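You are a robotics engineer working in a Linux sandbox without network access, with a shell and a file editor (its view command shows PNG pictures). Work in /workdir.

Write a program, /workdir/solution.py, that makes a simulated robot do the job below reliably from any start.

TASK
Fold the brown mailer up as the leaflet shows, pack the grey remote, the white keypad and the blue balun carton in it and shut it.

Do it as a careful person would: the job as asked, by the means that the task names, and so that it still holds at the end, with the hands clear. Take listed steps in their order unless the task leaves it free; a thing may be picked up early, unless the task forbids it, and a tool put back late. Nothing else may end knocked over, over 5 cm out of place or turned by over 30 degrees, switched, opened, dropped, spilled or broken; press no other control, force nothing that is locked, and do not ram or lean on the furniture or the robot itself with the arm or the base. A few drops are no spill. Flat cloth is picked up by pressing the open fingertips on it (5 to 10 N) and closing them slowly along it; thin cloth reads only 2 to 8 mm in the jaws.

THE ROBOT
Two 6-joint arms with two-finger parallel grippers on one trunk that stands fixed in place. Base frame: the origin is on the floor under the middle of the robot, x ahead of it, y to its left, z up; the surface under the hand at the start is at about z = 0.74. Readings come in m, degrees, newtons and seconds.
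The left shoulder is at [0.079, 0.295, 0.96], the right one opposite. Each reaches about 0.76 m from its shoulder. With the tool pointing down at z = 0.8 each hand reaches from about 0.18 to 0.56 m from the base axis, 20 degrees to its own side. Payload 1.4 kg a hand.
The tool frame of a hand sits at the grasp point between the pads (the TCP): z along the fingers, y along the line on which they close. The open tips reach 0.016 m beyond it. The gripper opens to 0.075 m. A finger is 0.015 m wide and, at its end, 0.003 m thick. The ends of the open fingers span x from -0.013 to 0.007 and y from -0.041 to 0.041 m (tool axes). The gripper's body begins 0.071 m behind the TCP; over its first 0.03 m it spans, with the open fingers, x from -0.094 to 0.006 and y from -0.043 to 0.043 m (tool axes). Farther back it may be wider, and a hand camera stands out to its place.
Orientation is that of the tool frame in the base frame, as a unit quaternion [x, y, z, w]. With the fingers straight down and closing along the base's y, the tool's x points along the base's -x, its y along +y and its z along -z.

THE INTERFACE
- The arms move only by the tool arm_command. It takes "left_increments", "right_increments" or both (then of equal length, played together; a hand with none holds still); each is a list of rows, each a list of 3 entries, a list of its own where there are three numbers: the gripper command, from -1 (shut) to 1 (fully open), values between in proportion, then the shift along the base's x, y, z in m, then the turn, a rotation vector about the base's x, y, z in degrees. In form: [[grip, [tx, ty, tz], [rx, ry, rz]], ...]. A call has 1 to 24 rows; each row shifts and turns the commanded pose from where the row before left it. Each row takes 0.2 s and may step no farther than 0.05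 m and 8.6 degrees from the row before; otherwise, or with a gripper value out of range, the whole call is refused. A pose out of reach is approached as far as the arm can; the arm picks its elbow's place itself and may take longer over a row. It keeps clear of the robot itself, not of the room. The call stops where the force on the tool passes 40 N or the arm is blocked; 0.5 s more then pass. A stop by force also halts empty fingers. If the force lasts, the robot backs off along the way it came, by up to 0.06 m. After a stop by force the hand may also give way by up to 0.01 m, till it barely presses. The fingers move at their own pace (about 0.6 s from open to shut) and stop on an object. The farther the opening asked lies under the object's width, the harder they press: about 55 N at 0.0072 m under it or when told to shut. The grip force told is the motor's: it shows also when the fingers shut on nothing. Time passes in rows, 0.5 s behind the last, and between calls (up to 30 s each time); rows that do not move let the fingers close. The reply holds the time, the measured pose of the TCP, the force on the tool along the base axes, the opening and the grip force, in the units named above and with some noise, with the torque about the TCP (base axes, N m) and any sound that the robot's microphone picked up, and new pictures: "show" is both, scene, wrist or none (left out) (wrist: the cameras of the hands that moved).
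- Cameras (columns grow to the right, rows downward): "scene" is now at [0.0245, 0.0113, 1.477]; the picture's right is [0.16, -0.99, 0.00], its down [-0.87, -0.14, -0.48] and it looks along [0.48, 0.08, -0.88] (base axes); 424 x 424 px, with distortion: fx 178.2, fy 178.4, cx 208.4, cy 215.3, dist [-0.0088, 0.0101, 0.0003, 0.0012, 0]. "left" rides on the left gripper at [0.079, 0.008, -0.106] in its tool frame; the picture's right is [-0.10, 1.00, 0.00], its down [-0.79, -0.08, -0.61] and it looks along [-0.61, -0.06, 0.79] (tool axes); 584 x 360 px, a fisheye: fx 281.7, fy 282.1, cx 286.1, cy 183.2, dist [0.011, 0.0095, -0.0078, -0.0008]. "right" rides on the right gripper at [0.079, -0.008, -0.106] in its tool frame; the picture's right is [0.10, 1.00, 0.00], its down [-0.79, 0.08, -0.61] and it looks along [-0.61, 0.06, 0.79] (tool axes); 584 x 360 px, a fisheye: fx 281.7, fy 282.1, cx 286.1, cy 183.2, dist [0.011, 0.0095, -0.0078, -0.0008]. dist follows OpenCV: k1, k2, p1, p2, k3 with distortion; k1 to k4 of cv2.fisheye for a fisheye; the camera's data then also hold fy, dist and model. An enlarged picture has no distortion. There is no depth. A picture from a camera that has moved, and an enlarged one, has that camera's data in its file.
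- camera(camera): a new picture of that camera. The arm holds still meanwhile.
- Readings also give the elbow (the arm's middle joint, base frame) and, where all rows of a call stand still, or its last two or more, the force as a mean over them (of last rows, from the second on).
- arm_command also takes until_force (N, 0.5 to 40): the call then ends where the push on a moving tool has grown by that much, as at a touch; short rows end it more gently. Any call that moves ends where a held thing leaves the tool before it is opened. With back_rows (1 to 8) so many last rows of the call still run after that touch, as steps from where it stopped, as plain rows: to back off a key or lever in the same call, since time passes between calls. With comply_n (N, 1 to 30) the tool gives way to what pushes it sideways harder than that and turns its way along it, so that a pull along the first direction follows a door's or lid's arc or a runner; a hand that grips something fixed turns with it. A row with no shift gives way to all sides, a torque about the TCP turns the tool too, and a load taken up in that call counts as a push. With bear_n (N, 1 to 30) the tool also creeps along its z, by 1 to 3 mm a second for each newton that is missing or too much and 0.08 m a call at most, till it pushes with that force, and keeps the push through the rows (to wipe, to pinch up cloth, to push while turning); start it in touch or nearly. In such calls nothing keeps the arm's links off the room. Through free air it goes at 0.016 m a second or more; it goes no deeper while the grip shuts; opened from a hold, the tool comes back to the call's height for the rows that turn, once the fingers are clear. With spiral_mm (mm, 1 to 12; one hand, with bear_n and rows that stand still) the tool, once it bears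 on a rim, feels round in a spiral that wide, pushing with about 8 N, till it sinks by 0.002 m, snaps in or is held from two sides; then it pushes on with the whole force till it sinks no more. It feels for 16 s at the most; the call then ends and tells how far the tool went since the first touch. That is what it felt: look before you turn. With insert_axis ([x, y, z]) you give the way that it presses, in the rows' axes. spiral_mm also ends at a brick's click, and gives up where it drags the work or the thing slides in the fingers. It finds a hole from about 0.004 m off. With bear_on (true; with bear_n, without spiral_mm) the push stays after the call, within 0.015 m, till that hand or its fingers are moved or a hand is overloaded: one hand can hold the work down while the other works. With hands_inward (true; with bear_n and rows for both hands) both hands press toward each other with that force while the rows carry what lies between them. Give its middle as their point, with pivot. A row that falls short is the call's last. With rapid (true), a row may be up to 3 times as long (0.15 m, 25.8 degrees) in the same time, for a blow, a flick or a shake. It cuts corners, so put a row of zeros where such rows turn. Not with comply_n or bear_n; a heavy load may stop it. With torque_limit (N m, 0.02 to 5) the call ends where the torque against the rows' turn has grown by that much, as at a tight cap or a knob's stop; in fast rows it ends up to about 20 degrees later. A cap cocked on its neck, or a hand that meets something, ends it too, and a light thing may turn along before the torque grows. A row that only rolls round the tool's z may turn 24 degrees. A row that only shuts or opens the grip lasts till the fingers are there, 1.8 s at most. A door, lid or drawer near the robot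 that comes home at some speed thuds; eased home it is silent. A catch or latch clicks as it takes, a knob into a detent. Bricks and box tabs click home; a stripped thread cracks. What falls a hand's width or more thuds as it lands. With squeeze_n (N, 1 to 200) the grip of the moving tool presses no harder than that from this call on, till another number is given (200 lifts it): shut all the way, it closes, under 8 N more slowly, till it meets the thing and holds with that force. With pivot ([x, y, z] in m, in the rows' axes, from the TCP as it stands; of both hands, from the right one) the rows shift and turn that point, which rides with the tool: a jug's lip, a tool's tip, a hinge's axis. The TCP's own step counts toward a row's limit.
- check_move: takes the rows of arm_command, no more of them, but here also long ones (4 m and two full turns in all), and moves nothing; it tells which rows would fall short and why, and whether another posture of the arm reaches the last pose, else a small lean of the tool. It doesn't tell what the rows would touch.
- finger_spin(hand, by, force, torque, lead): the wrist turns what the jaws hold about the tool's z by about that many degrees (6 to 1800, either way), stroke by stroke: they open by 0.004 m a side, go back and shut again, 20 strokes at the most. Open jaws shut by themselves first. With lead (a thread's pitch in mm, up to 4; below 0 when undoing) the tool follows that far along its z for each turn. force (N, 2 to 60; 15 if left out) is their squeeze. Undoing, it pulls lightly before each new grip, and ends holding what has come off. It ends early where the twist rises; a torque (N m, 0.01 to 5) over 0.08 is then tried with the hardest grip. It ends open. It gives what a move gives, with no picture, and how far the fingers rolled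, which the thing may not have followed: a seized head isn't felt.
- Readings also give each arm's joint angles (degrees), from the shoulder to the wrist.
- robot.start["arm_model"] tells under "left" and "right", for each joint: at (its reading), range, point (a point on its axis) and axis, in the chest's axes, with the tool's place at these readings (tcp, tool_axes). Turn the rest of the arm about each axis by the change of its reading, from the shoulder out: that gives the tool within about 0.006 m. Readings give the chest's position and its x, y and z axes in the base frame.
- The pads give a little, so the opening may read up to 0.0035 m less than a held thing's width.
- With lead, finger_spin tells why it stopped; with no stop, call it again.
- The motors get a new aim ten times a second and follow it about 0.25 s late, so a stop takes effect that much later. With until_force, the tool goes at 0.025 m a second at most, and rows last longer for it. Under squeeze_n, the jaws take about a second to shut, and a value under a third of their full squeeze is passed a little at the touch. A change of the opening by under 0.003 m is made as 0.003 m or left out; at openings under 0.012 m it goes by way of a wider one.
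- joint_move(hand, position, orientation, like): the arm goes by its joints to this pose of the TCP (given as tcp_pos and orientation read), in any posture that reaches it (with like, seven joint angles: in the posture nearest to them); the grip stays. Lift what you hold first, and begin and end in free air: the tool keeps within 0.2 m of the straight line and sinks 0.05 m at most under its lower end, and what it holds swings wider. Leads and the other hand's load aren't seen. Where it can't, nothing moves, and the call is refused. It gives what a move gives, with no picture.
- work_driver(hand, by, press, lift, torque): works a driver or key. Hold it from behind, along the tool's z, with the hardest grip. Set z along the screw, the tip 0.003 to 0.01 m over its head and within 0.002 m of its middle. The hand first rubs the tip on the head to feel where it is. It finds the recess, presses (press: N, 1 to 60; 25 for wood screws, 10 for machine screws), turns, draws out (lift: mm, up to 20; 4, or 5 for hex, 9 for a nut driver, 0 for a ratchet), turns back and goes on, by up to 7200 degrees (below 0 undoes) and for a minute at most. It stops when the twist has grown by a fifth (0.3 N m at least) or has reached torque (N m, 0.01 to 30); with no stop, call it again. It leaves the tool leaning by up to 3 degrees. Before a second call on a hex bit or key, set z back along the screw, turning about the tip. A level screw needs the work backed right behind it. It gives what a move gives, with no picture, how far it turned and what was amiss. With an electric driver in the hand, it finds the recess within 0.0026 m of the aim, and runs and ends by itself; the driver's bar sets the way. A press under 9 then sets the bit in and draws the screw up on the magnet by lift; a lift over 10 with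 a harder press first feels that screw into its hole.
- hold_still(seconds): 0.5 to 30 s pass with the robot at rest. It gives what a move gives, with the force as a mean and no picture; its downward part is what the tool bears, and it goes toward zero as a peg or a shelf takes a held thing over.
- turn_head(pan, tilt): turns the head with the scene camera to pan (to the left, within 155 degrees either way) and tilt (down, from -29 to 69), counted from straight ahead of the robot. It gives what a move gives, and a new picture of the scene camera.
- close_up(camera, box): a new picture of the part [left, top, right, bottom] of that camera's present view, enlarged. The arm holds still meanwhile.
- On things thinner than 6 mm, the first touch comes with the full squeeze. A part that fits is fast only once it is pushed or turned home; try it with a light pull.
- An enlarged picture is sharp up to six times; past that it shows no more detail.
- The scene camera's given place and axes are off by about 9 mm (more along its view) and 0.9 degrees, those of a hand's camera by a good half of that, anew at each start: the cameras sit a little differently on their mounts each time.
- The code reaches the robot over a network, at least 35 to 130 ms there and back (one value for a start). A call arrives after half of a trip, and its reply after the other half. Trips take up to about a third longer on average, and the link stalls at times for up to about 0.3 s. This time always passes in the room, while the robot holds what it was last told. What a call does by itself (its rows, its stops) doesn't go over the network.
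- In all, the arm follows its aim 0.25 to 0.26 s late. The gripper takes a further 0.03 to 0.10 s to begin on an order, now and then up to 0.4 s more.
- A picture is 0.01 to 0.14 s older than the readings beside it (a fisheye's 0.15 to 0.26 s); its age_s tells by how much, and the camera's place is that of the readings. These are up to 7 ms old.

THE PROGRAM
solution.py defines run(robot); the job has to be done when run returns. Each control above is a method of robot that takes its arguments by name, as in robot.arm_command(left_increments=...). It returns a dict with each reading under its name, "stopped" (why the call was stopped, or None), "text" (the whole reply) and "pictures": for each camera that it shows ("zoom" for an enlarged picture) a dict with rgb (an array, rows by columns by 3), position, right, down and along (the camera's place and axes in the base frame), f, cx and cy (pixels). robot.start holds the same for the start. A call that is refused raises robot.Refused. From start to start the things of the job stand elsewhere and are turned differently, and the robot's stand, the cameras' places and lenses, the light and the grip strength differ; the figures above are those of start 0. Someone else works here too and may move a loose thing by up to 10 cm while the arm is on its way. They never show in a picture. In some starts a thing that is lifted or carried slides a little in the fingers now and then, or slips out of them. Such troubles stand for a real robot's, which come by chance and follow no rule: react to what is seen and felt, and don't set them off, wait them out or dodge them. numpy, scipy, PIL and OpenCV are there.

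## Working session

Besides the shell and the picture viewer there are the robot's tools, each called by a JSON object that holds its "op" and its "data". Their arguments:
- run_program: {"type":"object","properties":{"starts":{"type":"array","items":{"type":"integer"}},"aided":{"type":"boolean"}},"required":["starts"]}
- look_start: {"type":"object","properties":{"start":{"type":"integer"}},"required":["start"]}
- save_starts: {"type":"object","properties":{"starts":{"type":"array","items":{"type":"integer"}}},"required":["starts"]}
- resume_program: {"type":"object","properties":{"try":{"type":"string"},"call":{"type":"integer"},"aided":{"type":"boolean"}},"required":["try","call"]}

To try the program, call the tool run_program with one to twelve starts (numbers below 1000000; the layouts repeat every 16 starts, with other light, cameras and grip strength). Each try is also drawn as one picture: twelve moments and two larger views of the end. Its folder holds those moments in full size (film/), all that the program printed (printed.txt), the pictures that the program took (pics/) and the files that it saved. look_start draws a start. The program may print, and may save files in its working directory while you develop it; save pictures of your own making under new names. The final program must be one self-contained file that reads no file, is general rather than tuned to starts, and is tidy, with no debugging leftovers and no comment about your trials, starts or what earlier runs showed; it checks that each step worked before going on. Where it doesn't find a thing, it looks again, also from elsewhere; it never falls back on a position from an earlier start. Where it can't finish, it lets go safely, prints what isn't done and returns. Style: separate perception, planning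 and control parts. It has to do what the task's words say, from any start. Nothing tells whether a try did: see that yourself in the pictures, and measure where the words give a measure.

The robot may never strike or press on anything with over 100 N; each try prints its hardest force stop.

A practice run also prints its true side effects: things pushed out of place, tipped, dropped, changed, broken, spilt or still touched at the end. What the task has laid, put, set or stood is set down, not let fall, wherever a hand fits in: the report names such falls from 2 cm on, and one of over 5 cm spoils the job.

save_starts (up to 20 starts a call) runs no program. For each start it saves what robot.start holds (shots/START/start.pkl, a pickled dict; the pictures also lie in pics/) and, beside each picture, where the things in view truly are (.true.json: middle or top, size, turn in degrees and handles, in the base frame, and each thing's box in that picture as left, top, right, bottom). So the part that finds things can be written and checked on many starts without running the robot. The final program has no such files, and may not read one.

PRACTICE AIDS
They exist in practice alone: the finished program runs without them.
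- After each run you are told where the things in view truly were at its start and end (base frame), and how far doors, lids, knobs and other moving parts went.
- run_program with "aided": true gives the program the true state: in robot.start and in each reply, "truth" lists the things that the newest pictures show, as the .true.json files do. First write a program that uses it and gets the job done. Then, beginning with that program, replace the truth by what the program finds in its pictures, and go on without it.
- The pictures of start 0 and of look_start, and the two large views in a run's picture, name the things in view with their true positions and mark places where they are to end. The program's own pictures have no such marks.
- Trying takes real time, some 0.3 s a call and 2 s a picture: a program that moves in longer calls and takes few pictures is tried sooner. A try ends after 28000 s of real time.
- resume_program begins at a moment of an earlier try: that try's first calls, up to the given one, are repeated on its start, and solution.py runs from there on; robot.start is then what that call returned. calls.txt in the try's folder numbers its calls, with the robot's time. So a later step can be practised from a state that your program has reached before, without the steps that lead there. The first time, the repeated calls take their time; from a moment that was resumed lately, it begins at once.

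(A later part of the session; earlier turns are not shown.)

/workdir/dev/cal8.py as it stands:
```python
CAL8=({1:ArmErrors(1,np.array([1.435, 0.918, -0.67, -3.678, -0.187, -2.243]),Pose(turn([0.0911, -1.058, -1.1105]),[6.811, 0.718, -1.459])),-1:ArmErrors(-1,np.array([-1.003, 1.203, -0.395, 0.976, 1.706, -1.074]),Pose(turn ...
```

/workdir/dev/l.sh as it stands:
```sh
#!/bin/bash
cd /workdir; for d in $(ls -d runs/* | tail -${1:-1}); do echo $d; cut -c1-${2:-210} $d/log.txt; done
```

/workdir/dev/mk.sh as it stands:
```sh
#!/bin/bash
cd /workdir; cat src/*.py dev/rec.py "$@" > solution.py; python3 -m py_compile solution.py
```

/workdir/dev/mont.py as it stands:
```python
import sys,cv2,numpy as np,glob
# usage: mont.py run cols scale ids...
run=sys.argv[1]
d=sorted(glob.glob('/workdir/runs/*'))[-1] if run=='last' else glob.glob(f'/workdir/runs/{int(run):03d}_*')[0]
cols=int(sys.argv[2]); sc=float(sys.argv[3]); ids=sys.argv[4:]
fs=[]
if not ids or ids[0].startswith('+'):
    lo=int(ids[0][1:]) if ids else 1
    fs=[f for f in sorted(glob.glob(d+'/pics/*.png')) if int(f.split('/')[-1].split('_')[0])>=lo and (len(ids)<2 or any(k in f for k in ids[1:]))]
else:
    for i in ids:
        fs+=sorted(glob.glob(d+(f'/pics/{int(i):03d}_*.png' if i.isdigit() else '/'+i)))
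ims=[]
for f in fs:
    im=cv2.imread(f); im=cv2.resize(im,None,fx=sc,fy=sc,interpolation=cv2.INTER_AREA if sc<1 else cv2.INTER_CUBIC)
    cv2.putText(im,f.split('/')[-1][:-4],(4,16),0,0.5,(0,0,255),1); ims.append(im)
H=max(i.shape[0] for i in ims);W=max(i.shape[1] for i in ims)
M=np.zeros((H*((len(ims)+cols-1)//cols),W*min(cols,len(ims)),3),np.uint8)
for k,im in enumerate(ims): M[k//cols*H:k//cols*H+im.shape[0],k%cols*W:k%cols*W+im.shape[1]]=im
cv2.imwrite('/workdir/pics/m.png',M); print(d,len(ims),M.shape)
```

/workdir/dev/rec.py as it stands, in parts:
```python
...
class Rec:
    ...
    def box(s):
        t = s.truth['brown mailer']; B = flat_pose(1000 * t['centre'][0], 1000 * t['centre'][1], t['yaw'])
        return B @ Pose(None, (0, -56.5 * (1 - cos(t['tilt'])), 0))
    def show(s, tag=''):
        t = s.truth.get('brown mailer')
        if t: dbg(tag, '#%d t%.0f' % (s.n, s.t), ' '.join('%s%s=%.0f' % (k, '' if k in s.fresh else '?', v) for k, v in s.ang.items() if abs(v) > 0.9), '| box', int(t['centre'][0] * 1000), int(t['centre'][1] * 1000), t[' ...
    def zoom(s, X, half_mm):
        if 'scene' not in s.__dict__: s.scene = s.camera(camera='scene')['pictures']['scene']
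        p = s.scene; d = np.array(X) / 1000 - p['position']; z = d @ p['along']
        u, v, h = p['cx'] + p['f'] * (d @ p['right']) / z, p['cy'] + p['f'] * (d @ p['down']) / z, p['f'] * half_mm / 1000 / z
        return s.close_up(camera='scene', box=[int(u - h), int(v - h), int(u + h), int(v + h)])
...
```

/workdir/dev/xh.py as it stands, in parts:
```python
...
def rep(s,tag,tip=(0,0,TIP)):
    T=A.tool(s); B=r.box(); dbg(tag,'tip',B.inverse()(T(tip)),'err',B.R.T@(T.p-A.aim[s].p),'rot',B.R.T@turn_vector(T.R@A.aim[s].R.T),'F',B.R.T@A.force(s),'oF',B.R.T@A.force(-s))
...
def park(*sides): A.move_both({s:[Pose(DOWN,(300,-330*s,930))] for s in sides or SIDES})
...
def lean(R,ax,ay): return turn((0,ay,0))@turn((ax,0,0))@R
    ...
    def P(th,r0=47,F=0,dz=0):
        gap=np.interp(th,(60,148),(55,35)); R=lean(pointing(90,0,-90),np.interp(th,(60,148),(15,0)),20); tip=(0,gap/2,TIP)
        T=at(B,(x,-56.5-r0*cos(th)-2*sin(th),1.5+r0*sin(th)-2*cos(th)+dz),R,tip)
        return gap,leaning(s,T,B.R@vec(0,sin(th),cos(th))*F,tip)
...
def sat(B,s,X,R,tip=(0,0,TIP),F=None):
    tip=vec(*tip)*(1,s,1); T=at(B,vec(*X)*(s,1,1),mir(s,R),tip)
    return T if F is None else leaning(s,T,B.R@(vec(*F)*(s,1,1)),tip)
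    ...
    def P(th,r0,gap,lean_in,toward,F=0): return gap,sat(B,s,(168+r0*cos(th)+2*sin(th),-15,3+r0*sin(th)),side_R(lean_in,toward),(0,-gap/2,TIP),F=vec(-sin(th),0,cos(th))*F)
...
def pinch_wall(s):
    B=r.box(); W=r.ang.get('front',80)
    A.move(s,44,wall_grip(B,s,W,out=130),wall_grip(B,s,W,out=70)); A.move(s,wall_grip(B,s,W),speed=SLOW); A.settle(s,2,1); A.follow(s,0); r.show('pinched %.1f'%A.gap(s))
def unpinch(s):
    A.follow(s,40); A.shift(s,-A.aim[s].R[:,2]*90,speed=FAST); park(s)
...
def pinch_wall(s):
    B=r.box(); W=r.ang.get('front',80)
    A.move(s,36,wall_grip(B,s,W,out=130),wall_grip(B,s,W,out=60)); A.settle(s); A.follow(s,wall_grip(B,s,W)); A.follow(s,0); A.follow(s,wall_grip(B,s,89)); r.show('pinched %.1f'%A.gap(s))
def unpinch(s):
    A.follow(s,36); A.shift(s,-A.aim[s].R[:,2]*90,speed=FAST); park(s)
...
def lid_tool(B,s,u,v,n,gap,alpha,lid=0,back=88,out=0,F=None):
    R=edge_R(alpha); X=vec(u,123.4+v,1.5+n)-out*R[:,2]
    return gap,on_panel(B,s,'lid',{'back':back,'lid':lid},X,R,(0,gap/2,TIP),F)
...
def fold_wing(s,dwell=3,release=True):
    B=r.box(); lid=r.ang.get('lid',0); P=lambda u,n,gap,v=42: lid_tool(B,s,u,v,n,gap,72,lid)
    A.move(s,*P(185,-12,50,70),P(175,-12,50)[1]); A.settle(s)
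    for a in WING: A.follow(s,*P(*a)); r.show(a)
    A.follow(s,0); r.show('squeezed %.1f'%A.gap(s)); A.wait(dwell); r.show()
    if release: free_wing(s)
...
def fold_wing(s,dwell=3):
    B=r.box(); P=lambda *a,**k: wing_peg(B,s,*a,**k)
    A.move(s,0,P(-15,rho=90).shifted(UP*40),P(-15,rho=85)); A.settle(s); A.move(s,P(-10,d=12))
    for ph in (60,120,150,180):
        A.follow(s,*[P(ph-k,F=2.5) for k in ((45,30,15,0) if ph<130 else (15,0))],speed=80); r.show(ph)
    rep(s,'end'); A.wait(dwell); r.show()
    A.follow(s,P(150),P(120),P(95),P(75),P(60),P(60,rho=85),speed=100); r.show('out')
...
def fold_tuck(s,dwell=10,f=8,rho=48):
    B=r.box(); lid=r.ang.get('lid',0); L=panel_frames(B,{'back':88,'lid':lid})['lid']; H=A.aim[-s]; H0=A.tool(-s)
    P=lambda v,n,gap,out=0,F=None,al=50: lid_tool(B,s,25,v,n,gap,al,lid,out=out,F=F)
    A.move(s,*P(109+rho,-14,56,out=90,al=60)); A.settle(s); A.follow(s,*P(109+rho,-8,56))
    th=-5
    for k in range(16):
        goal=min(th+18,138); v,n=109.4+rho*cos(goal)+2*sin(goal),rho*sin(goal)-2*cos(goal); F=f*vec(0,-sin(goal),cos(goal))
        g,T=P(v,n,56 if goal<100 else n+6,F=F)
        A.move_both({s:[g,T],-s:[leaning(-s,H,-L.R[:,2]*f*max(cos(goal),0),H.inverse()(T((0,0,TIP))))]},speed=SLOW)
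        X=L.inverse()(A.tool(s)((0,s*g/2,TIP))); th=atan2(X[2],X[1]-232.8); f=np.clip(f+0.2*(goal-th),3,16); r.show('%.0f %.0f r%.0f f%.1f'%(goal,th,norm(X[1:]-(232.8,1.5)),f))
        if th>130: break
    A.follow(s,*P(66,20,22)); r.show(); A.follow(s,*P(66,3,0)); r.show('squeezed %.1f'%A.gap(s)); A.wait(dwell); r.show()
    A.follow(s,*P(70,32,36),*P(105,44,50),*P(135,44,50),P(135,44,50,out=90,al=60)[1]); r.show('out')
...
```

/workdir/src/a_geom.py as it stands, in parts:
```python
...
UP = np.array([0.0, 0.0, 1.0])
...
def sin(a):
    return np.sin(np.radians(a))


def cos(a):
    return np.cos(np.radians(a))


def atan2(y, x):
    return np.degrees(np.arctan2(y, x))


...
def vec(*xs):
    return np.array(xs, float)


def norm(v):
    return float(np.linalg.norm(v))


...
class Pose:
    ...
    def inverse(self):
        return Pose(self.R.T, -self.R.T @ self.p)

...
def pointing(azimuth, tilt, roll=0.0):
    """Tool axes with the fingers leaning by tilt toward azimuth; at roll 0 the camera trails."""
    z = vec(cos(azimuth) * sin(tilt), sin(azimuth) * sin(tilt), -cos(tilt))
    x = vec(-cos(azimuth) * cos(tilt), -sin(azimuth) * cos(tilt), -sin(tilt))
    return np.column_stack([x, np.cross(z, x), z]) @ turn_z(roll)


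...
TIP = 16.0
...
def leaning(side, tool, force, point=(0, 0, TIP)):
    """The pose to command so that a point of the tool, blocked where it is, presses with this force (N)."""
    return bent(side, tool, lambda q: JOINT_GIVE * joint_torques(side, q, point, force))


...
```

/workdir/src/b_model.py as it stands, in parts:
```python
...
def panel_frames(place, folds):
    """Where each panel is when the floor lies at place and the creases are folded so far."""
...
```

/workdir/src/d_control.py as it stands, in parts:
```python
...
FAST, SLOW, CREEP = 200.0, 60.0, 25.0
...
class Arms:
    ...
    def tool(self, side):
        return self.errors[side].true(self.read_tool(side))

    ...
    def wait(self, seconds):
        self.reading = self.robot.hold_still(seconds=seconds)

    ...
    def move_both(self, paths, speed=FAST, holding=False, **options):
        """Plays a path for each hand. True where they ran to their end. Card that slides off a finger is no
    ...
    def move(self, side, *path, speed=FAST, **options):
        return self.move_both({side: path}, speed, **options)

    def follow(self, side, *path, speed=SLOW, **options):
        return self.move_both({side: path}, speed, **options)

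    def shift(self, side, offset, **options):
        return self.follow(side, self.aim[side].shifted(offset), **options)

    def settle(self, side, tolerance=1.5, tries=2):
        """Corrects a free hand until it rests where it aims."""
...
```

{"op": "resume_program", "data": {"try": "080_start8", "call": 415, "aided": true}}

```text
start 8: the program ran to its end; ended at 784 s after 33 calls; force stops 0; side effects: spares box lid is still touched; spares box flap is still touched; spares keypad was dropped, not set down; white keypad was let fall 7 cm into its place; picture: runs/084_start8/film.png
truly, at the start (base frame, m): brown mailer middle [0.404, -0.056, 0.741], turned -81.0 degrees; grey remote middle [0.433, 0.285, 0.748], turned -63.0 degrees; brown mailer inside top [0.408, -0.055, 0.743], turned -81.0 degrees; white keypad middle [0.31, -0.368, 0.748], turned 151.0 degrees; blue balun carton middle [0.486, -0.356, 0.748], turned 136.0 degrees; brown mailer left front ear middle [0.298, 0.049, 0.741], turned to -0.0 degrees (shut 90.0, open 0.0); brown mailer right front ear middle [0.334, -0.188, 0.741], turned to -0.0 degrees (shut 90.0, open 0.0); brown mailer left outer wall middle [0.384, 0.075, 0.741], turned to -0.0 degrees (shut 90.0, open 0.0); brown mailer left wall top middle [0.378, 0.111, 0.741], turned to 0.0 degrees (shut 90.0, open 0.0); brown mailer front wall middle [0.315, -0.069, 0.741], turned to 0.0 degrees (shut 90.0, open 0.0); brown mailer right wall top middle [0.429, -0.223, 0.741], turned to 0.0 degrees (shut 90.0, open 0.0); brown mailer right inner wall middle [0.435, -0.259, 0.741], turned to 0.0 degrees (shut 90.0, open 0.0); brown mailer left inner wall middle [0.372, 0.147, 0.741], turned to 0.0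 degrees (shut 90.0, open 0.0); brown mailer right outer wall middle [0.424, -0.186, 0.741], turned to -0.0 degrees (shut 90.0, open 0.0); brown mailer left back ear middle [0.473, 0.076, 0.741], turned to 0.0 degrees (shut 90.0, open 0.0); brown mailer right back ear middle [0.509, -0.161, 0.741], turned to 0.0 degrees (shut 90.0, open 0.0)
truly, at the end (base frame, m): brown mailer middle [0.296, -0.28, 0.794], turned 179.0 degrees; grey remote middle [0.297, -0.316, 0.792], turned 85.0 degrees; brown mailer inside top [0.296, -0.285, 0.794], turned 179.0 degrees; white keypad middle [0.352, -0.334, 0.748], turned 132.0 degrees; blue balun carton middle [0.486, -0.356, 0.748], turned 136.0 degrees; brown mailer tuck flap middle [0.327, -0.33, 0.941], turned to 101.8 degrees (shut 90.0, open 0.0); brown mailer lid middle [0.316, -0.358, 0.893], turned to 17.3 degrees (shut 90.0, open 0.0); brown mailer right lid wing middle [0.23, -0.332, 0.912], turned to 87.2 degrees (shut 90.0, open 0.0); brown mailer right wall top middle [0.216, -0.3, 0.876], turned to 88.6 degrees (shut 90.0, open 0.0); brown mailer left lid wing middle [0.4, -0.334, 0.875], turned to 94.8 degrees (shut 90.0, open 0.0); brown mailer back wall middle [0.298, -0.345, 0.808], turned to 89.1 degrees (shut 90.0, open 0.0); brown mailer front wall middle [0.307, -0.237, 0.842], turned to 89.9 degrees (shut 90.0, open 0.0); brown mailer right inner wall middle [0.213, -0.29, 0.845], turned to 90.8 degrees (shut 90.0, open 0.0); brown mailer right outer wall middle [0.206, -0.29, 0.846], turned to 89.6 degrees (shut 90.0, open 0.0); brown mailer right back ear middle [0.207, -0.32, 0.834], turned to 89.5 degrees (shut 90.0, open 0.0); brown mailer right front ear middle [0.212, -0.259, 0.853], turned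 to 89.5 degrees (shut 90.0, open 0.0)
truly, parts that move: brown mailer left front ear turns from 90 (shut) to 0 (open) degrees: -0 at the start, -0 to -0 on the way, -0 at the end; brown mailer right front ear turns from 90 (shut) to 0 (open) degrees: -0 at the start, -0 to 89.5 on the way, 89.5 at the end; brown mailer left outer wall turns from 90 (shut) to 0 (open) degrees: -0 at the start, -0 to 89.6 on the way, 89.6 at the end; brown mailer left wall top turns from 90 (shut) to 0 (open) degrees: 0 at the start, 0 to 83.9 on the way, 83.6 at the end; brown mailer front wall turns from 90 (shut) to 0 (open) degrees: 0 at the start, 0 to 90.7 on the way, 89.9 at the end; brown mailer right wall top turns from 90 (shut) to 0 (open) degrees: 0 at the start, 0 to 88.6 on the way, 88.6 at the end; brown mailer right inner wall turns from 90 (shut) to 0 (open) degrees: 0 at the start, 0 to 90.8 on the way, 90.8 at the end; brown mailer left inner wall turns from 90 (shut) to 0 (open) degrees: 0 at the start, 0 to 95.4 on the way, 95.4 at the end
```

```bash
cd /workdir; dev/l.sh | sed -E 's/(fear|bear|outer|inner|top|back)[LR]?\??=[0-9]+ //g; s/rot.*\] F/F/; s/oF.*//'; python3 dev/mont.py last 3 0.8 +3
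```

```text
runs/084_start8
  NOTE 6 right hand out of reach, approached as far as the arm can : row 9 (row 9: joint 4 at its end (1 is at the shoulder); short by 0.01 m and 2.0 degrees)
over #10 t757 wingR=87 wingL=95 tuck=104 lid=-1 front=89 | box 391 -17 -90.0 
 tip [  5.5  43.1 212.8] err [0.2 0.1 0.5] F [-1.4  4.4 -0.4] 
seat #11 t758 wingR=87 wingL=95 tuck=104 lid=-1 front=89 | box 391 -17 -90.0 
 tip [  6.4  51.4 172.6] err [1.4 1.6 1.3] F [  2.8 -10.4  -2.6] 
0 #12 t759 wingR=87 wingL=95 tuck=108 lid=1 front=89 | box 391 -17 -91.0 
 tip [  6.2  41.6 167.2] err [-0.   0.9  0. ] F [-2.2  7.   0.5] 
0 #13 t760 wingR=87 wingL=95 tuck=108 lid=2 front=89 | box 391 -17 -91.0 
 tip [  7.3  39.2 165.6] err [-0.7  1.6  0.8] F [ 3.3 -9.4 -1.4] 
8 #14 t761 wingR=87 wingL=95 tuck=111 lid=6 front=89 | box 386 -18 -92.0 
 tip [  7.5  28.9 161.6] err [-0.1  0.7  1.6] F [-1.9  7.3  2.7] 
16 #15 t762 wingR=87 wingL=95 tuck=116 lid=10 front=89 | box 385 -18 -92.0 
 tip [  7.6  22.  156.2] err [-0.8  2.7  1.8] F [-1.   5.6  2.8] 
24 #16 t763 wingR=87 wingL=95 tuck=125 lid=10 front=89 | box 375 -18 -92.0 
 tip [  7.2  22.6 150.7] err [-0.9  3.   2.4] F [-1.4  5.8  2.4] 
32 #17 t764 wingR=87 wingL=95 tuck=130 lid=13 front=89 | box 373 -17 -92.0 
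 tip [  6.9  17.6 143.7] err [-1.7  6.5  3. ] F [-0.9  5.6  2.5] 
40 #18 t765 wingR=87 wingL=95 tuck=136 lid=14 front=89 | box 365 -16 -93.0 
 tip [  6.3  18.4 137.6] err [-2.3  8.   5.6] F [-1.8  5.2  2.4] 
48 #19 t766 wingR=87 wingL=95 tuck=149 lid=13 front=89 | box 350 -15 -92.0 
 tip [  6.4  24.8 127.5] err [-3.2  7.5  5.5] F [-1.8  5.4  1.1] 
54 #20 t767 wingR=87 wingL=95 tuck=153 lid=12 front=89 | box 338 -16 -90.0 
 tip [  7.   29.1 118.5] err [-2.3  5.4  5. ] F [-1.1  4.3  2.6] 
60 #23 t769 wingR=87 wingL=95 tuck=154 lid=14 front=89 | box 330 -17 -90.0 
 tip [  5.9  31.3 108.9] err [-2.4  3.9  4.3] F [-1.5  3.9  1.9] 
66 #24 t770 wingR=87 wingL=95 tuck=161 lid=13 front=89 | box 330 -17 -90.0 tilt 1
 tip [  6.1  40.7 108.4] err [-2.4 15.  11.9] F [ 5.1 -2.1 15.9] 
68 #25 t771 wingR=87 wingL=95 tuck=121 lid=11 front=89 | box 330 -17 -90.0 
 tip [  5.   28.4 104.7] err [-2.5 16.6 13.6] F [2.3 2.1 8.2] 
80 #26 t772 wingR=87 wingL=95 tuck=120 lid=12 front=89 | box 330 -16 -90.0 tilt 4
 tip [  3.6  44.5 101.6] err [-5.8 37.6 27.4] F [ 8.4 -0.7 20.7] 
90 #27 t773 wingR=88 wingL=95 tuck=114 lid=54 front=91 | box 334 -16 -90.0 tilt 21
 tip [ 2.9 39.2 84.9] err [-7.4 35.6 26.3] F [ 6.  -3.5 21.2] 
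90 #28 t774 wingR=88 wingL=95 tuck=114 lid=54 front=91 | box 334 -15 -90.0 tilt 21
 tip [ 5.4 38.  81.3] err [-12.1  42.5  30.2] F [ 5.4 -2.8 21.3] 
 #30 t778 wingR=88 wingL=95 tuck=114 lid=54 front=90 | box 335 -15 -90.0 tilt 20
up #31 t780 wingR=87 wingL=95 tuck=104 lid=17 front=90 | box 310 -26 -90.0 tilt 2
end #32 t784 wingR=87 wingL=95 tuck=102 lid=17 front=90 | box 298 -281 179.0 tilt 21
/workdir/runs/084_start8 4 (678, 1017, 3)
```

```bash
cd /workdir; cat >> dev/xh.py <<'E'
def straddle(B,s,a,down=0,gap=36,tuck=104,lift=0,wide=None,x=5,tilt=35,back=0,fwd=0,be=None):
    be=np.interp(a,(0,60,90),(-12,20,20)) if be is None else be; ga=180-tuck; phi=be-(a-ga/2); rb=(gap-2)*sin(90-ga/2-phi)/sin(ga) if a<=66 else 26
    X=vec(x,58+back,68.4)+(110.5-rb)*vec(0,-sin(a),cos(a))+1.5*vec(0,cos(a),sin(a))+(lift+2)*UP; g=wide or gap
    R=lean(pointing(180,tilt,0),be,0); k=np.sign(R[1,1])
    return g,sat(B,s,X,R,(0,k*g/2,TIP),F=vec(0,-fwd,-down))
E
cat > dev/x5.py <<'E'
def body():
    s=1; B=r.box(); P=lambda *a,**k: straddle(B,s,*a,**k)
    A.move(s,*P(40,lift=75,back=-30,wide=40)); A.settle(s); A.follow(s,P(0,gap=20,lift=24,back=12,wide=40,be=0)[1]); A.settle(s); r.show('over'); rep(s,''); assert abs(r.box().yaw-B.yaw)<3
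    A.follow(s,P(0,gap=20,back=12,wide=40)[1],*P(0,gap=20,back=1)); r.show('seat'); rep(s,'')
    for a,f,h,g,w in ((3,8,2,20,0),(8,13,3,20,0),(16,13,1,20,0),(24,10,0,20,0),(32,8,0,26,0),(40,7,0,38,0),(46,6,0,38,0),(52,6,0,38,33),(58,6,0,38,33),(62,6,0,38,33),(66,6,0,38,33)):
        A.follow(s,*P(a,f,gap=g,fwd=h,wide=w or None,back=(w-g)/2 if w else 0),speed=40); r.show(a); rep(s,'')
        if a in (52,): r.zoom(B((0,0,70)),150); assert r.ang['lid']>35
    for a,f in ((68,5),(80,5),(90,6),(90,14)):
        A.follow(s,*P(a,f,wide=60),speed=40); r.show(a); rep(s,'')
    r.zoom(B((0,0,70)),150)
    A.wait(3); r.show(); A.shift(s,UP*70); r.show('up'); park(s); r.show('end'); r.zoom(B((0,0,70)),150)
E
dev/mk.sh dev/cal8.py dev/xh.py dev/x5.py
```

```text
(no output)
```

{"op": "resume_program", "data": {"try": "080_start8", "call": 415, "aided": true}}

```text
start 8: the program ran to its end; ended at 784 s after 33 calls; force stops 0; side effects: spares keypad was dropped, not set down; white keypad was let fall 7 cm into its place; picture: runs/085_start8/film.png
truly, at the start (base frame, m): brown mailer middle [0.404, -0.056, 0.741], turned -81.0 degrees; grey remote middle [0.433, 0.285, 0.748], turned -63.0 degrees; brown mailer inside top [0.408, -0.055, 0.743], turned -81.0 degrees; white keypad middle [0.31, -0.368, 0.748], turned 151.0 degrees; blue balun carton middle [0.486, -0.356, 0.748], turned 136.0 degrees; brown mailer left front ear middle [0.298, 0.049, 0.741], turned to -0.0 degrees (shut 90.0, open 0.0); brown mailer right front ear middle [0.334, -0.188, 0.741], turned to -0.0 degrees (shut 90.0, open 0.0); brown mailer left outer wall middle [0.384, 0.075, 0.741], turned to -0.0 degrees (shut 90.0, open 0.0); brown mailer left wall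 top middle [0.378, 0.111, 0.741], turned to 0.0 degrees (shut 90.0, open 0.0); brown mailer front wall middle [0.315, -0.069, 0.741], turned to 0.0 degrees (shut 90.0, open 0.0); brown mailer right wall top middle [0.429, -0.223, 0.741], turned to 0.0 degrees (shut 90.0, open 0.0); brown mailer right inner wall middle [0.435, -0.259, 0.741], turned to 0.0 degrees (shut 90.0, open 0.0); brown mailer left inner wall middle [0.372, 0.147, 0.741], turned to 0.0 degrees (shut 90.0, open 0.0); brown mailer right outer wall middle [0.424, -0.186, 0.741], turned to -0.0 degrees (shut 90.0, open 0.0); brown mailer left back ear middle [0.473, 0.076, 0.741], turned to 0.0 degrees (shut 90.0, open 0.0); brown mailer right back ear middle [0.509, -0.161, 0.741], turned to 0.0 degrees (shut 90.0, open 0.0)
truly, at the end (base frame, m): brown mailer middle [0.348, -0.027, 0.741], turned -92.0 degrees; grey remote middle [0.365, -0.024, 0.751], turned 180.0 degrees; brown mailer inside top [0.352, -0.027, 0.743], turned -92.0 degrees; white keypad middle [0.354, -0.293, 0.748], turned 146.0 degrees; blue balun carton middle [0.486, -0.356, 0.748], turned 136.0 degrees; brown mailer right lid wing middle [0.342, -0.114, 0.827], turned to 88.2 degrees (shut 90.0, open 0.0); brown mailer right wall top middle [0.344, -0.122, 0.809], turned to 88.6 degrees (shut 90.0, open 0.0); brown mailer right outer wall middle [0.344, -0.125, 0.775], turned to 89.6 degrees (shut 90.0, open 0.0); brown mailer right front ear middle [0.313, -0.121, 0.774], turned to 89.5 degrees (shut 90.0, open 0.0); brown mailer right inner wall middle [0.345, -0.118, 0.776], turned to 90.8 degrees (shut 90.0, open 0.0); brown mailer right back ear middle [0.375, -0.123, 0.773], turned to 89.5 degrees (shut 90.0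, open 0.0); brown mailer left wall top middle [0.351, 0.069, 0.809], turned to 83.9 degrees (shut 90.0, open 0.0); brown mailer left lid wing middle [0.348, 0.058, 0.827], turned to 95.1 degrees (shut 90.0, open 0.0); brown mailer left front ear middle [0.319, 0.07, 0.774], turned to 89.5 degrees (shut 90.0, open 0.0); brown mailer left outer wall middle [0.351, 0.072, 0.775], turned to 89.6 degrees (shut 90.0, open 0.0); brown mailer left inner wall middle [0.351, 0.065, 0.776], turned to 95.4 degrees (shut 90.0, open 0.0)
truly, parts that move: brown mailer left front ear turns from 90 (shut) to 0 (open) degrees: -0 at the start, -0 to 89.5 on the way, 89.5 at the end; brown mailer right front ear turns from 90 (shut) to 0 (open) degrees: -0 at the start, -0 to 89.5 on the way, 89.5 at the end; brown mailer left outer wall turns from 90 (shut) to 0 (open) degrees: -0 at the start, -0 to 89.6 on the way, 89.6 at the end; brown mailer left wall top turns from 90 (shut) to 0 (open) degrees: 0 at the start, 0 to 83.9 on the way, 83.9 at the end; brown mailer front wall turns from 90 (shut) to 0 (open) degrees: 0 at the start, 0 to 89.4 on the way, 89.3 at the end; brown mailer right wall top turns from 90 (shut) to 0 (open) degrees: 0 at the start, 0 to 88.6 on the way, 88.6 at the end; brown mailer right inner wall turns from 90 (shut) to 0 (open) degrees: 0 at the start, 0 to 90.8 on the way, 90.8 at the end; brown mailer left inner wall turns from 90 (shut) to 0 (open) degrees: 0 at the start, 0 to 95.4 on the way, 95.4 at the end
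```

```bash
cd /workdir; dev/l.sh | sed -E 's/(fear|bear|outer|inner|top|back)[LR]?\??=[0-9]+ //g; s/rot.*\] F/F/; s/oF.*//' | paste -sd' ' | sed -E 's/ ([0-9a-z]* #)/\n\1/g'; python3 dev/mont.py last 3 0.8 +3
```

```text
runs/085_start8
over #9 t756 wingR=87 wingL=95 tuck=104 lid=-1 front=89 | box 391 -17 -90.0   tip [  4.7  51.7 199.4] err [-0.3  0.1 -1. ] F [-1.2  2.4  2.6] 
seat #10 t758 wingR=87 wingL=95 tuck=104 lid=-1 front?=89 | box 391 -17 -90.0   tip [  3.   54.7 178.6] err [-1.9  3.6  3.7] F [-0.5  1.1  1.6] 
3 #11 t758 wingR=87 wingL=95 tuck=116 lid=5 front=89 | box 391 -17 -90.0   tip [  5.5  40.4 169.8] err [-4.6  0.2  2.5] F [-3.4  7.7  3.1] 
8 #12 t760 wingR=87 wingL=95 tuck=121 lid=10 front=89 | box 391 -17 -90.0   tip [  6.4  30.1 164.5] err [-7.2  2.2  3.2] F [-3.1  7.7  3.5] 
16 #13 t760 wingR=87 wingL=95 tuck=126 lid=14 front=89 | box 388 -19 -91.0   tip [  6.1  21.5 160.3] err [-6.1  1.4  3.6] F [-2.3  5.   4.7] 
24 #14 t761 wingR=87 wingL=95 tuck=128 lid=18 front=89 | box 387 -20 -91.0   tip [  5.3  15.9 156.6] err [-4.3  6.1  3.7] F [-1.3  5.4  4.9] 
32 #15 t763 wingR=87 wingL=95 tuck=130 lid=24 front=89 | box 383 -20 -91.0   tip [  4.8   6.8 145.4] err [-3.5  6.5  2.6] F [-0.6  4.9  4.2] 
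40 #16 t764 wingR=87 wingL=95 tuck=129 lid=28 front=89 | box 379 -19 -92.0   tip [  5.2   1.4 130.5] err [-3.7  8.   4.2] F [-1.   4.7  3.3] 
46 #17 t765 wingR=87 wingL=95 tuck=129 lid=32 front=89 | box 379 -19 -92.0   tip [  4.7  -2.8 125.1] err [-3.6  9.1  6. ] F [-0.8  4.7  3.2]    STOP 18 stopped in row 2 (right hand): the held thing left the tool; the commanded pose is now the
52 #19 t768 wingR=88 wingL=95 tuck=141 lid=36 front=89 | box 371 -18 -92.0   tip [  4.2  -0.5 118.7] err [-5.   8.4  7.3] F [-1.8  4.3  0.4] 
58 #22 t769 wingR=88 wingL=95 tuck=141 lid=43 front=89 | box 370 -18 -92.0   tip [  4.5  -5.8 112. ] err [-4.8  6.5  9.4] F [-0.7  3.7  4.5] 
62 #23 t770 wingR=88 wingL=95 tuck=142 lid=46 front=89 | box 370 -18 -92.0   tip [  4.3  -7.  106.8] err [-5.1  7.3 10. ] F [2.1 0.3 6.8] 
66 #24 t770 wingR=88 wingL=95 tuck=144 lid=52 front=89 | box 370 -18 -92.0   tip [  4.4  -8.  100.7] err [-5.1  7.5  9.3] F [ 2.  -0.   7.4] 
68 #25 t772 wingR=88 wingL=95 tuck=121 lid=45 front=89 | box 362 -18 -92.0   tip [  3.4 -13.1  96.8] err [-5.6 10.9  9.2] F [-2.   5.3  2.2] 
80 #26 t773 wingR=88 wingL=95 tuck=118 lid=61 front=89 | box 362 -18 -92.0   tip [  2.9 -17.9  81.5] err [-6.3 11.2 10.6] F [ 1.2 -0.3  6.5] 
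90 #27 t774 wingR=89 wingL=95 tuck=116 lid=77 front=89 | box 362 -18 -92.0   tip [  2.4 -20.2  67.9] err [-7.7 11.6 12.6] F [ 5.5 -2.5 10.1] 
90 #28 t775 wingR=89 wingL=95 tuck=117 lid=78 front=89 | box 362 -18 -92.0   tip [  3.2 -20.8  65.5] err [-14.3  20.2  18.6] F [ 1.4  1.8 10.7] 
 #30 t778 wingR=89 wingL=95 tuck=117 lid=78 front=89 | box 362 -18 -92.0 
up #31 t780 wingR=88 wingL=95 tuck=104 lid=47 front=89 | box 348 -27 -92.0 
end #32 t784 wingR=88 wingL=95 tuck?=104 lid?=47 front?=89 | box 348 -27 -92.0 
/workdir/runs/085_start8 4 (678, 1017, 3)
```

```bash
cd /workdir; cat >> dev/xh.py <<'E'
def straddle(B,s,a,down=0,gap=18,tuck=112,lift=0,wide=None,x=5,tilt=35,back=0,fwd=0,be=None):
    be=np.interp(a,(0,55,68,90),(-12,12,12,-6)) if be is None else be; ga=180-tuck; phi=be-(a-ga/2); rb=(gap-1)*sin(90-ga/2-phi)/sin(ga)
    X=vec(x,58+back,68.4)+(110.5-rb)*vec(0,-sin(a),cos(a))+1.5*vec(0,cos(a),sin(a))+(lift+2)*UP; g=wide or gap
    R=lean(pointing(180,tilt,0),be,0); k=np.sign(R[1,1])
    return g,sat(B,s,X,R,(0,k*g/2,TIP),F=vec(0,-fwd,-down))
E
cat > dev/x5.py <<'E'
def body():
    s=1; B=r.box(); P=lambda *a,**k: straddle(B,s,*a,**k)
    A.move(s,*P(40,lift=65,back=-30,wide=40)); A.settle(s); A.follow(s,P(0,lift=24,back=12,wide=40,be=0)[1]); A.settle(s); r.show('over'); rep(s,''); assert abs(r.box().yaw-B.yaw)<3
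    A.follow(s,P(0,back=12,wide=40,lift=2)[1],*P(0,back=1)); r.show('seat'); rep(s,'')
    for a,f,h in ((3,8,2),(8,13,2),(16,13,0),(24,12,0),(32,10,0),(40,9,0),(50,8,0),(58,8,0),(66,8,0),(74,8,0),(82,8,0),(90,10,0),(90,18,0)):
        A.follow(s,*P(a,f,fwd=h),speed=40); r.show(a); rep(s,'')
        if a in (50,): assert r.ang['lid']>35
    r.zoom(B((0,0,70)),150)
    A.wait(3); r.show(); A.follow(s,30); A.shift(s,UP*70); r.show('up'); park(s); r.show('end'); r.zoom(B((0,0,70)),150)
E
dev/mk.sh dev/cal8.py dev/xh.py dev/x5.py
```

```text
(no output)
```

{"op": "resume_program", "data": {"try": "080_start8", "call": 415, "aided": true}}

```text
start 8: the program ran to its end; ended at 782 s after 31 calls; force stops 0; side effects: spares keypad was dropped, not set down; white keypad was let fall 7 cm into its place; picture: runs/086_start8/film.png
truly, at the start (base frame, m): brown mailer middle [0.404, -0.056, 0.741], turned -81.0 degrees; grey remote middle [0.433, 0.285, 0.748], turned -63.0 degrees; brown mailer inside top [0.408, -0.055, 0.743], turned -81.0 degrees; white keypad middle [0.31, -0.368, 0.748], turned 151.0 degrees; blue balun carton middle [0.486, -0.356, 0.748], turned 136.0 degrees; brown mailer left front ear middle [0.298, 0.049, 0.741], turned to -0.0 degrees (shut 90.0, open 0.0); brown mailer right front ear middle [0.334, -0.188, 0.741], turned to -0.0 degrees (shut 90.0, open 0.0); brown mailer left outer wall middle [0.384, 0.075, 0.741], turned to -0.0 degrees (shut 90.0, open 0.0); brown mailer left wall top middle [0.378, 0.111, 0.741], turned to 0.0 degrees (shut 90.0, open 0.0); brown mailer front wall middle [0.315, -0.069, 0.741], turned to 0.0 degrees (shut 90.0, open 0.0); brown mailer right wall top middle [0.429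, -0.223, 0.741], turned to 0.0 degrees (shut 90.0, open 0.0); brown mailer right inner wall middle [0.435, -0.259, 0.741], turned to 0.0 degrees (shut 90.0, open 0.0); brown mailer left inner wall middle [0.372, 0.147, 0.741], turned to 0.0 degrees (shut 90.0, open 0.0); brown mailer right outer wall middle [0.424, -0.186, 0.741], turned to -0.0 degrees (shut 90.0, open 0.0); brown mailer left back ear middle [0.473, 0.076, 0.741], turned to 0.0 degrees (shut 90.0, open 0.0); brown mailer right back ear middle [0.509, -0.161, 0.741], turned to 0.0 degrees (shut 90.0, open 0.0)
truly, at the end (base frame, m): brown mailer middle [0.401, -0.016, 0.741], turned -90.0 degrees; grey remote middle [0.414, -0.013, 0.751], turned -179.0 degrees; brown mailer inside top [0.405, -0.016, 0.743], turned -90.0 degrees; white keypad middle [0.354, -0.293, 0.748], turned 146.0 degrees; blue balun carton middle [0.486, -0.356, 0.748], turned 136.0 degrees; brown mailer right wall top middle [0.401, -0.111, 0.809], turned to 88.6 degrees (shut 90.0, open 0.0); brown mailer right lid wing middle [0.395, -0.103, 0.809], turned to 88.6 degrees (shut 90.0, open 0.0); brown mailer right front ear middle [0.369, -0.111, 0.774], turned to 89.5 degrees (shut 90.0, open 0.0); brown mailer right outer wall middle [0.401, -0.114, 0.775], turned to 89.6 degrees (shut 90.0, open 0.0); brown mailer right inner wall middle [0.401, -0.107, 0.776], turned to 90.8 degrees (shut 90.0, open 0.0); brown mailer left wall top middle [0.402, 0.079, 0.809], turned to 83.8 degrees (shut 90.0, open 0.0); brown mailer right back ear middle [0.431, -0.111, 0.773], turned to 89.5 degrees (shut 90.0, open 0.0); brown mailer left front ear middle [0.371, 0.08, 0.774], turned to 89.5 degrees (shut 90.0, open 0.0); brown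 mailer left lid wing middle [0.397, 0.069, 0.809], turned to 94.6 degrees (shut 90.0, open 0.0); brown mailer left outer wall middle [0.402, 0.083, 0.775], turned to 89.6 degrees (shut 90.0, open 0.0); brown mailer left inner wall middle [0.402, 0.076, 0.776], turned to 95.6 degrees (shut 90.0, open 0.0)
truly, parts that move: brown mailer left front ear turns from 90 (shut) to 0 (open) degrees: -0 at the start, -0 to 89.5 on the way, 89.5 at the end; brown mailer right front ear turns from 90 (shut) to 0 (open) degrees: -0 at the start, -0 to 89.5 on the way, 89.5 at the end; brown mailer left outer wall turns from 90 (shut) to 0 (open) degrees: -0 at the start, -0 to 89.6 on the way, 89.6 at the end; brown mailer left wall top turns from 90 (shut) to 0 (open) degrees: 0 at the start, 0 to 83.9 on the way, 83.8 at the end; brown mailer front wall turns from 90 (shut) to 0 (open) degrees: 0 at the start, 0 to 89.4 on the way, 89.4 at the end; brown mailer right wall top turns from 90 (shut) to 0 (open) degrees: 0 at the start, 0 to 88.6 on the way, 88.6 at the end; brown mailer right inner wall turns from 90 (shut) to 0 (open) degrees: 0 at the start, 0 to 90.8 on the way, 90.8 at the end; brown mailer left inner wall turns from 90 (shut) to 0 (open) degrees: 0 at the start, 0 to 95.6 on the way, 95.6 at the end
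```

```bash
cd /workdir; dev/l.sh | sed -E 's/(fear|bear|outer|inner|top|back)[LR]?\??=[0-9]+ //g; s/rot.*\] F/F/; s/oF.*//' | paste -sd' ' | sed -E 's/ ([0-9a-z]* #)/\n\1/g'; python3 dev/mont.py last 3 0.8 +2
```

```text
runs/086_start8
over #9 t756 wingR=87 wingL=95 tuck=104 lid=-1 front=89 | box 391 -17 -90.0   tip [  4.8  51.6 197.1] err [-0.2  0.1 -0.9] F [-3.3  8.4  1.2] 
seat #10 t757 wingR=87 wingL=95 tuck=106 front?=89 | box 391 -17 -90.0   tip [  3.1  54.7 176.4] err [-1.8  2.8  3.8] F [ 2.3 -9.3 -1.4] 
3 #11 t758 wingR=87 wingL=95 tuck=122 lid=5 front=89 | box 391 -17 -90.0   tip [  4.8  40.9 168.2] err [-5.2 -0.5  3.1] F [-2.7  6.9  4.6] 
8 #12 t759 wingR=87 wingL=95 tuck=128 lid=9 front=89 | box 391 -17 -90.0   tip [  6.2  32.7 163.6] err [-7.7  0.6  4.7] F [-3.6  6.6  4.2] 
16 #13 t760 wingR=87 wingL=95 tuck=131 lid=14 front=89 | box 391 -17 -90.0   tip [  6.6  24.8 159.3] err [-8.1  3.   4.6] F [-3.2  6.4  4.2] 
24 #14 t761 wingR=87 wingL=95 tuck=133 lid=19 front=89 | box 391 -18 -91.0   tip [  5.7  15.3 155. ] err [-7.2  7.1  5.2] F [-2.1  5.2  4.8] 
32 #15 t763 wingR=87 wingL=95 tuck=136 lid=28 front=89 | box 389 -18 -91.0   tip [  5.7   4.1 147.9] err [-6.   6.2  4. ] F [-1.5  5.7  3.4] 
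40 #16 t764 wingR=88 wingL=95 tuck=135 lid=37 front=89 | box 389 -18 -91.0   tip [  5.7  -7.7 139.8] err [-5.6  5.6  4.2] F [-1.4  3.3  3.4] 
50 #17 t765 wingR=88 wingL=95 tuck=134 lid=47 front=89 | box 389 -18 -91.0   tip [  5.7 -19.5 128.3] err [-5.1  5.7  5. ] F [-1.   4.1  2.1] 
58 #18 t766 wingR=88 wingL=95 tuck=132 lid=57 front=89 | box 389 -18 -91.0   tip [  5.9 -29.  115.9] err [-5.1  4.2  4. ] F [-1.5  4.   2.7] 
66 #19 t767 wingR=89 wingL=95 tuck=127 lid=65 front=89 | box 389 -18 -91.0   tip [  6.7 -34.8 104. ] err [-4.6  4.   3.8] F [ 1.8 -1.2  8.6] 
74 #20 t768 wingR=89 wingL=95 tuck=121 lid=70 front=89 | box 396 -15 -92.0   tip [  7.4 -37.9  96.6] err [-7.8 10.2  7. ] F [ 2.6 -5.7  6.4]    STOP 21 stopped in row 2 (right hand): the held thing left the tool; the commanded pose is now the
82 #22 t770 wingR=89 wingL=95 tuck=103 lid=83 front=89 | box 399 -15 -91.0   tip [  9.5 -48.2  81.8] err [-5.1  5.2  3.2] F [ 0.6 -1.4 -0.2] 
90 #23 t771 wingR=89 wingL=95 tuck=103 lid=91 front=89 | box 399 -15 -91.0   tip [ 12.3 -49.5  69. ] err [-4.1  5.   3.6] F [ 1.9 -3.9  1.5] 
90 #24 t772 wingR=89 wingL=95 tuck=103 lid=92 front=89 | box 399 -15 -91.0   tip [ 14.5 -51.4  66.9] err [-8.6  4.8  6.9] F [-1.   1.3  8.4] 
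 #27 t776 wingR=89 wingL=95 tuck=103 lid=92 front=89 | box 399 -15 -91.0 
up #29 t779 wingR=89 wingL=95 tuck=106 lid=64 front=89 | box 401 -16 -90.0 
end #30 t782 wingR=89 wingL=95 tuck?=106 lid?=64 front?=89 | box 401 -16 -90.0 
/workdir/runs/086_start8 3 (339, 1017, 3)
```

```bash
cd /workdir; cat >> dev/xh.py <<'E'
def fold_tuck(s,dwell=5,f=8,rho=48,to=122):
    B=r.box(); lid=r.ang.get('lid',0); L=panel_frames(B,{'back':88,'lid':lid})['lid']; H=A.aim[-s]; H0=A.tool(-s)
    P=lambda v,n,gap,out=0,F=None,al=50: lid_tool(B,s,25,v,n,gap,al,lid,out=out,F=F)
    A.move(s,*P(109+rho,-14,56,out=90,al=60)); A.settle(s); A.follow(s,*P(109+rho,-8,56))
    th=-5
    for k in range(16):
        goal=min(th+18,to); v,n=109.4+rho*cos(goal)+2*sin(goal),rho*sin(goal)-2*cos(goal); F=f*vec(0,-sin(goal),cos(goal))
        g,T=P(v,n,56,F=F)
        A.move_both({s:[g,T],-s:[leaning(-s,H,-L.R[:,2]*f*max(cos(goal),0),H.inverse()(T((0,0,TIP))))]},speed=SLOW)
        X=L.inverse()(A.tool(s)((0,s*g/2,TIP))); th=atan2(X[2],X[1]-232.8); f=np.clip(f+0.2*(goal-th),3,16); r.show('%.0f %.0f r%.0f f%.1f'%(goal,th,norm(X[1:]-(232.8,1.5)),f))
        if th>to-5: break
    A.wait(dwell); r.show()
    A.follow(s,*P(112,48,56),*P(140,48,56),P(140,48,56,out=90,al=60)[1]); r.show('out')
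def shut(s,gap=18):
    B=r.box(); P=lambda *a,**k: straddle(B,s,*a,**k,gap=gap)
    A.move(s,*P(0,lift=50,back=-40,wide=gap+20,be=15)); A.settle(s); A.follow(s,P(0,lift=35,back=12,wide=gap+20,be=0)[1]); A.settle(s); r.show('over'); rep(s,''); assert abs(r.box().yaw-B.yaw)<3
    A.follow(s,P(0,back=12,wide=gap+20,lift=2)[1],*P(0,back=1)); r.show('seat'); rep(s,'')
    for a,f,h in ((3,8,2),(8,13,2),(16,13,0),(24,12,0),(32,10,0),(40,9,0),(50,8,0),(58,8,0),(66,8,0),(74,8,0),(82,8,0),(90,10,0),(90,18,0)):
        A.follow(s,*P(a,f,fwd=h),speed=40); r.show(a); rep(s,'')
        if a in (50,): assert r.ang['lid']>35
    r.zoom(B((0,0,70)),150)
    A.wait(10); r.show(); A.follow(s,30); A.shift(s,UP*70); r.show('up'); park(s); r.show('end'); r.zoom(B((0,0,70)),150)
E
cat > dev/x5.py <<'E'
def body():
    A.opening[-1]=0; fold_tuck(1)
    A.follow(-1,40); A.shift(-1,-A.aim[-1].R[:,2]*105); park(); r.show('tuck done'); assert r.ang['tuck']>55
    pinch_wall(1); fold_wing(-1); park(-1); unpinch(1); r.show('free')
    pinch_wall(-1); fold_wing(1); park(1); r.show('wings done'); unpinch(-1); r.show('free')
    shut(1)
E
dev/mk.sh dev/cal8.py dev/xh.py dev/x5.py; cat > dev/ll.sh <<'E'
#!/bin/bash
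cd /workdir; dev/l.sh | sed -E 's/(fear|bear|outer|inner|top|back)[LR]?\??=[0-9]+ //g; s/rot.*\] F/F/; s/oF.*//' | awk '/^ tip/{printf "%s",$0; next}{printf "\n%s",$0}'; echo
E
chmod +x dev/ll.sh
```

```text
(no output)
```

{"op": "resume_program", "data": {"try": "079_start8", "call": 351, "aided": true}}

```text
start 8: the program ran to its end; ended at 776 s after 87 calls; force stops 0; side effects: spares keypad was dropped, not set down; white keypad was let fall 7 cm into its place; picture: runs/087_start8/film.png
truly, at the start (base frame, m): brown mailer middle [0.404, -0.056, 0.741], turned -81.0 degrees; grey remote middle [0.433, 0.285, 0.748], turned -63.0 degrees; brown mailer inside top [0.408, -0.055, 0.743], turned -81.0 degrees; white keypad middle [0.31, -0.368, 0.748], turned 151.0 degrees; blue balun carton middle [0.486, -0.356, 0.748], turned 136.0 degrees; brown mailer left front ear middle [0.298, 0.049, 0.741], turned to -0.0 degrees (shut 90.0, open 0.0); brown mailer right front ear middle [0.334, -0.188, 0.741], turned to -0.0 degrees (shut 90.0, open 0.0); brown mailer left outer wall middle [0.384, 0.075, 0.741], turned to -0.0 degrees (shut 90.0, open 0.0); brown mailer left wall top middle [0.378, 0.111, 0.741], turned to 0.0 degrees (shut 90.0, open 0.0); brown mailer front wall middle [0.315, -0.069, 0.741], turned to 0.0 degrees (shut 90.0, open 0.0); brown mailer right wall top middle [0.429, -0.223, 0.741], turned to 0.0 degrees (shut 90.0, open 0.0); brown mailer right inner wall middle [0.435, -0.259, 0.741], turned to 0.0 degrees (shut 90.0, open 0.0); brown mailer left inner wall middle [0.372, 0.147, 0.741], turned to 0.0 degrees (shut 90.0, open 0.0); brown mailer right outer wall middle [0.424, -0.186, 0.741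], turned to -0.0 degrees (shut 90.0, open 0.0); brown mailer left back ear middle [0.473, 0.076, 0.741], turned to 0.0 degrees (shut 90.0, open 0.0); brown mailer right back ear middle [0.509, -0.161, 0.741], turned to 0.0 degrees (shut 90.0, open 0.0)
truly, at the end (base frame, m): brown mailer middle [0.399, -0.024, 0.741], turned -90.0 degrees; grey remote middle [0.409, -0.021, 0.751], turned -180.0 degrees; brown mailer inside top [0.403, -0.024, 0.743], turned -90.0 degrees; white keypad middle [0.354, -0.293, 0.748], turned 146.0 degrees; blue balun carton middle [0.486, -0.356, 0.748], turned 136.0 degrees; brown mailer right wall top middle [0.399, -0.119, 0.809], turned to 88.6 degrees (shut 90.0, open 0.0); brown mailer right lid wing middle [0.395, -0.11, 0.819], turned to 91.0 degrees (shut 90.0, open 0.0); brown mailer right front ear middle [0.368, -0.119, 0.773], turned to 89.5 degrees (shut 90.0, open 0.0); brown mailer right outer wall middle [0.399, -0.122, 0.775], turned to 89.6 degrees (shut 90.0, open 0.0); brown mailer right inner wall middle [0.399, -0.115, 0.776], turned to 90.8 degrees (shut 90.0, open 0.0); brown mailer left wall top middle [0.4, 0.071, 0.809], turned to 83.9 degrees (shut 90.0, open 0.0); brown mailer left lid wing middle [0.396, 0.063, 0.819], turned to 90.6 degrees (shut 90.0, open 0.0); brown mailer left front ear middle [0.369, 0.072, 0.773], turned to 89.5 degrees (shut 90.0, open 0.0); brown mailer left outer wall middle [0.4, 0.075, 0.775], turned to 89.6 degrees (shut 90.0, open 0.0); brown mailer tuck flap middle [0.336, -0.023, 0.859], turned to 57.2 degrees (shut 90.0, open 0.0); brown mailer left inner wall middle [0.4, 0.068, 0.776], turned to 95.4 degrees (shut 90.0, open 0.0)
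truly, parts that move: brown mailer left front ear turns from 90 (shut) to 0 (open) degrees: -0 at the start, -0 to 89.5 on the way, 89.5 at the end; brown mailer right front ear turns from 90 (shut) to 0 (open) degrees: -0 at the start, -0 to 89.5 on the way, 89.5 at the end; brown mailer left outer wall turns from 90 (shut) to 0 (open) degrees: -0 at the start, -0 to 89.6 on the way, 89.6 at the end; brown mailer left wall top turns from 90 (shut) to 0 (open) degrees: 0 at the start, 0 to 84.8 on the way, 83.9 at the end; brown mailer front wall turns from 90 (shut) to 0 (open) degrees: 0 at the start, 0 to 91.2 on the way, 90.9 at the end; brown mailer right wall top turns from 90 (shut) to 0 (open) degrees: 0 at the start, 0 to 88.6 on the way, 88.6 at the end; brown mailer right inner wall turns from 90 (shut) to 0 (open) degrees: 0 at the start, 0 to 90.9 on the way, 90.8 at the end; brown mailer left inner wall turns from 90 (shut) to 0 (open) degrees: 0 at the start, 0 to 95.4 on the way, 95.4 at the end
```

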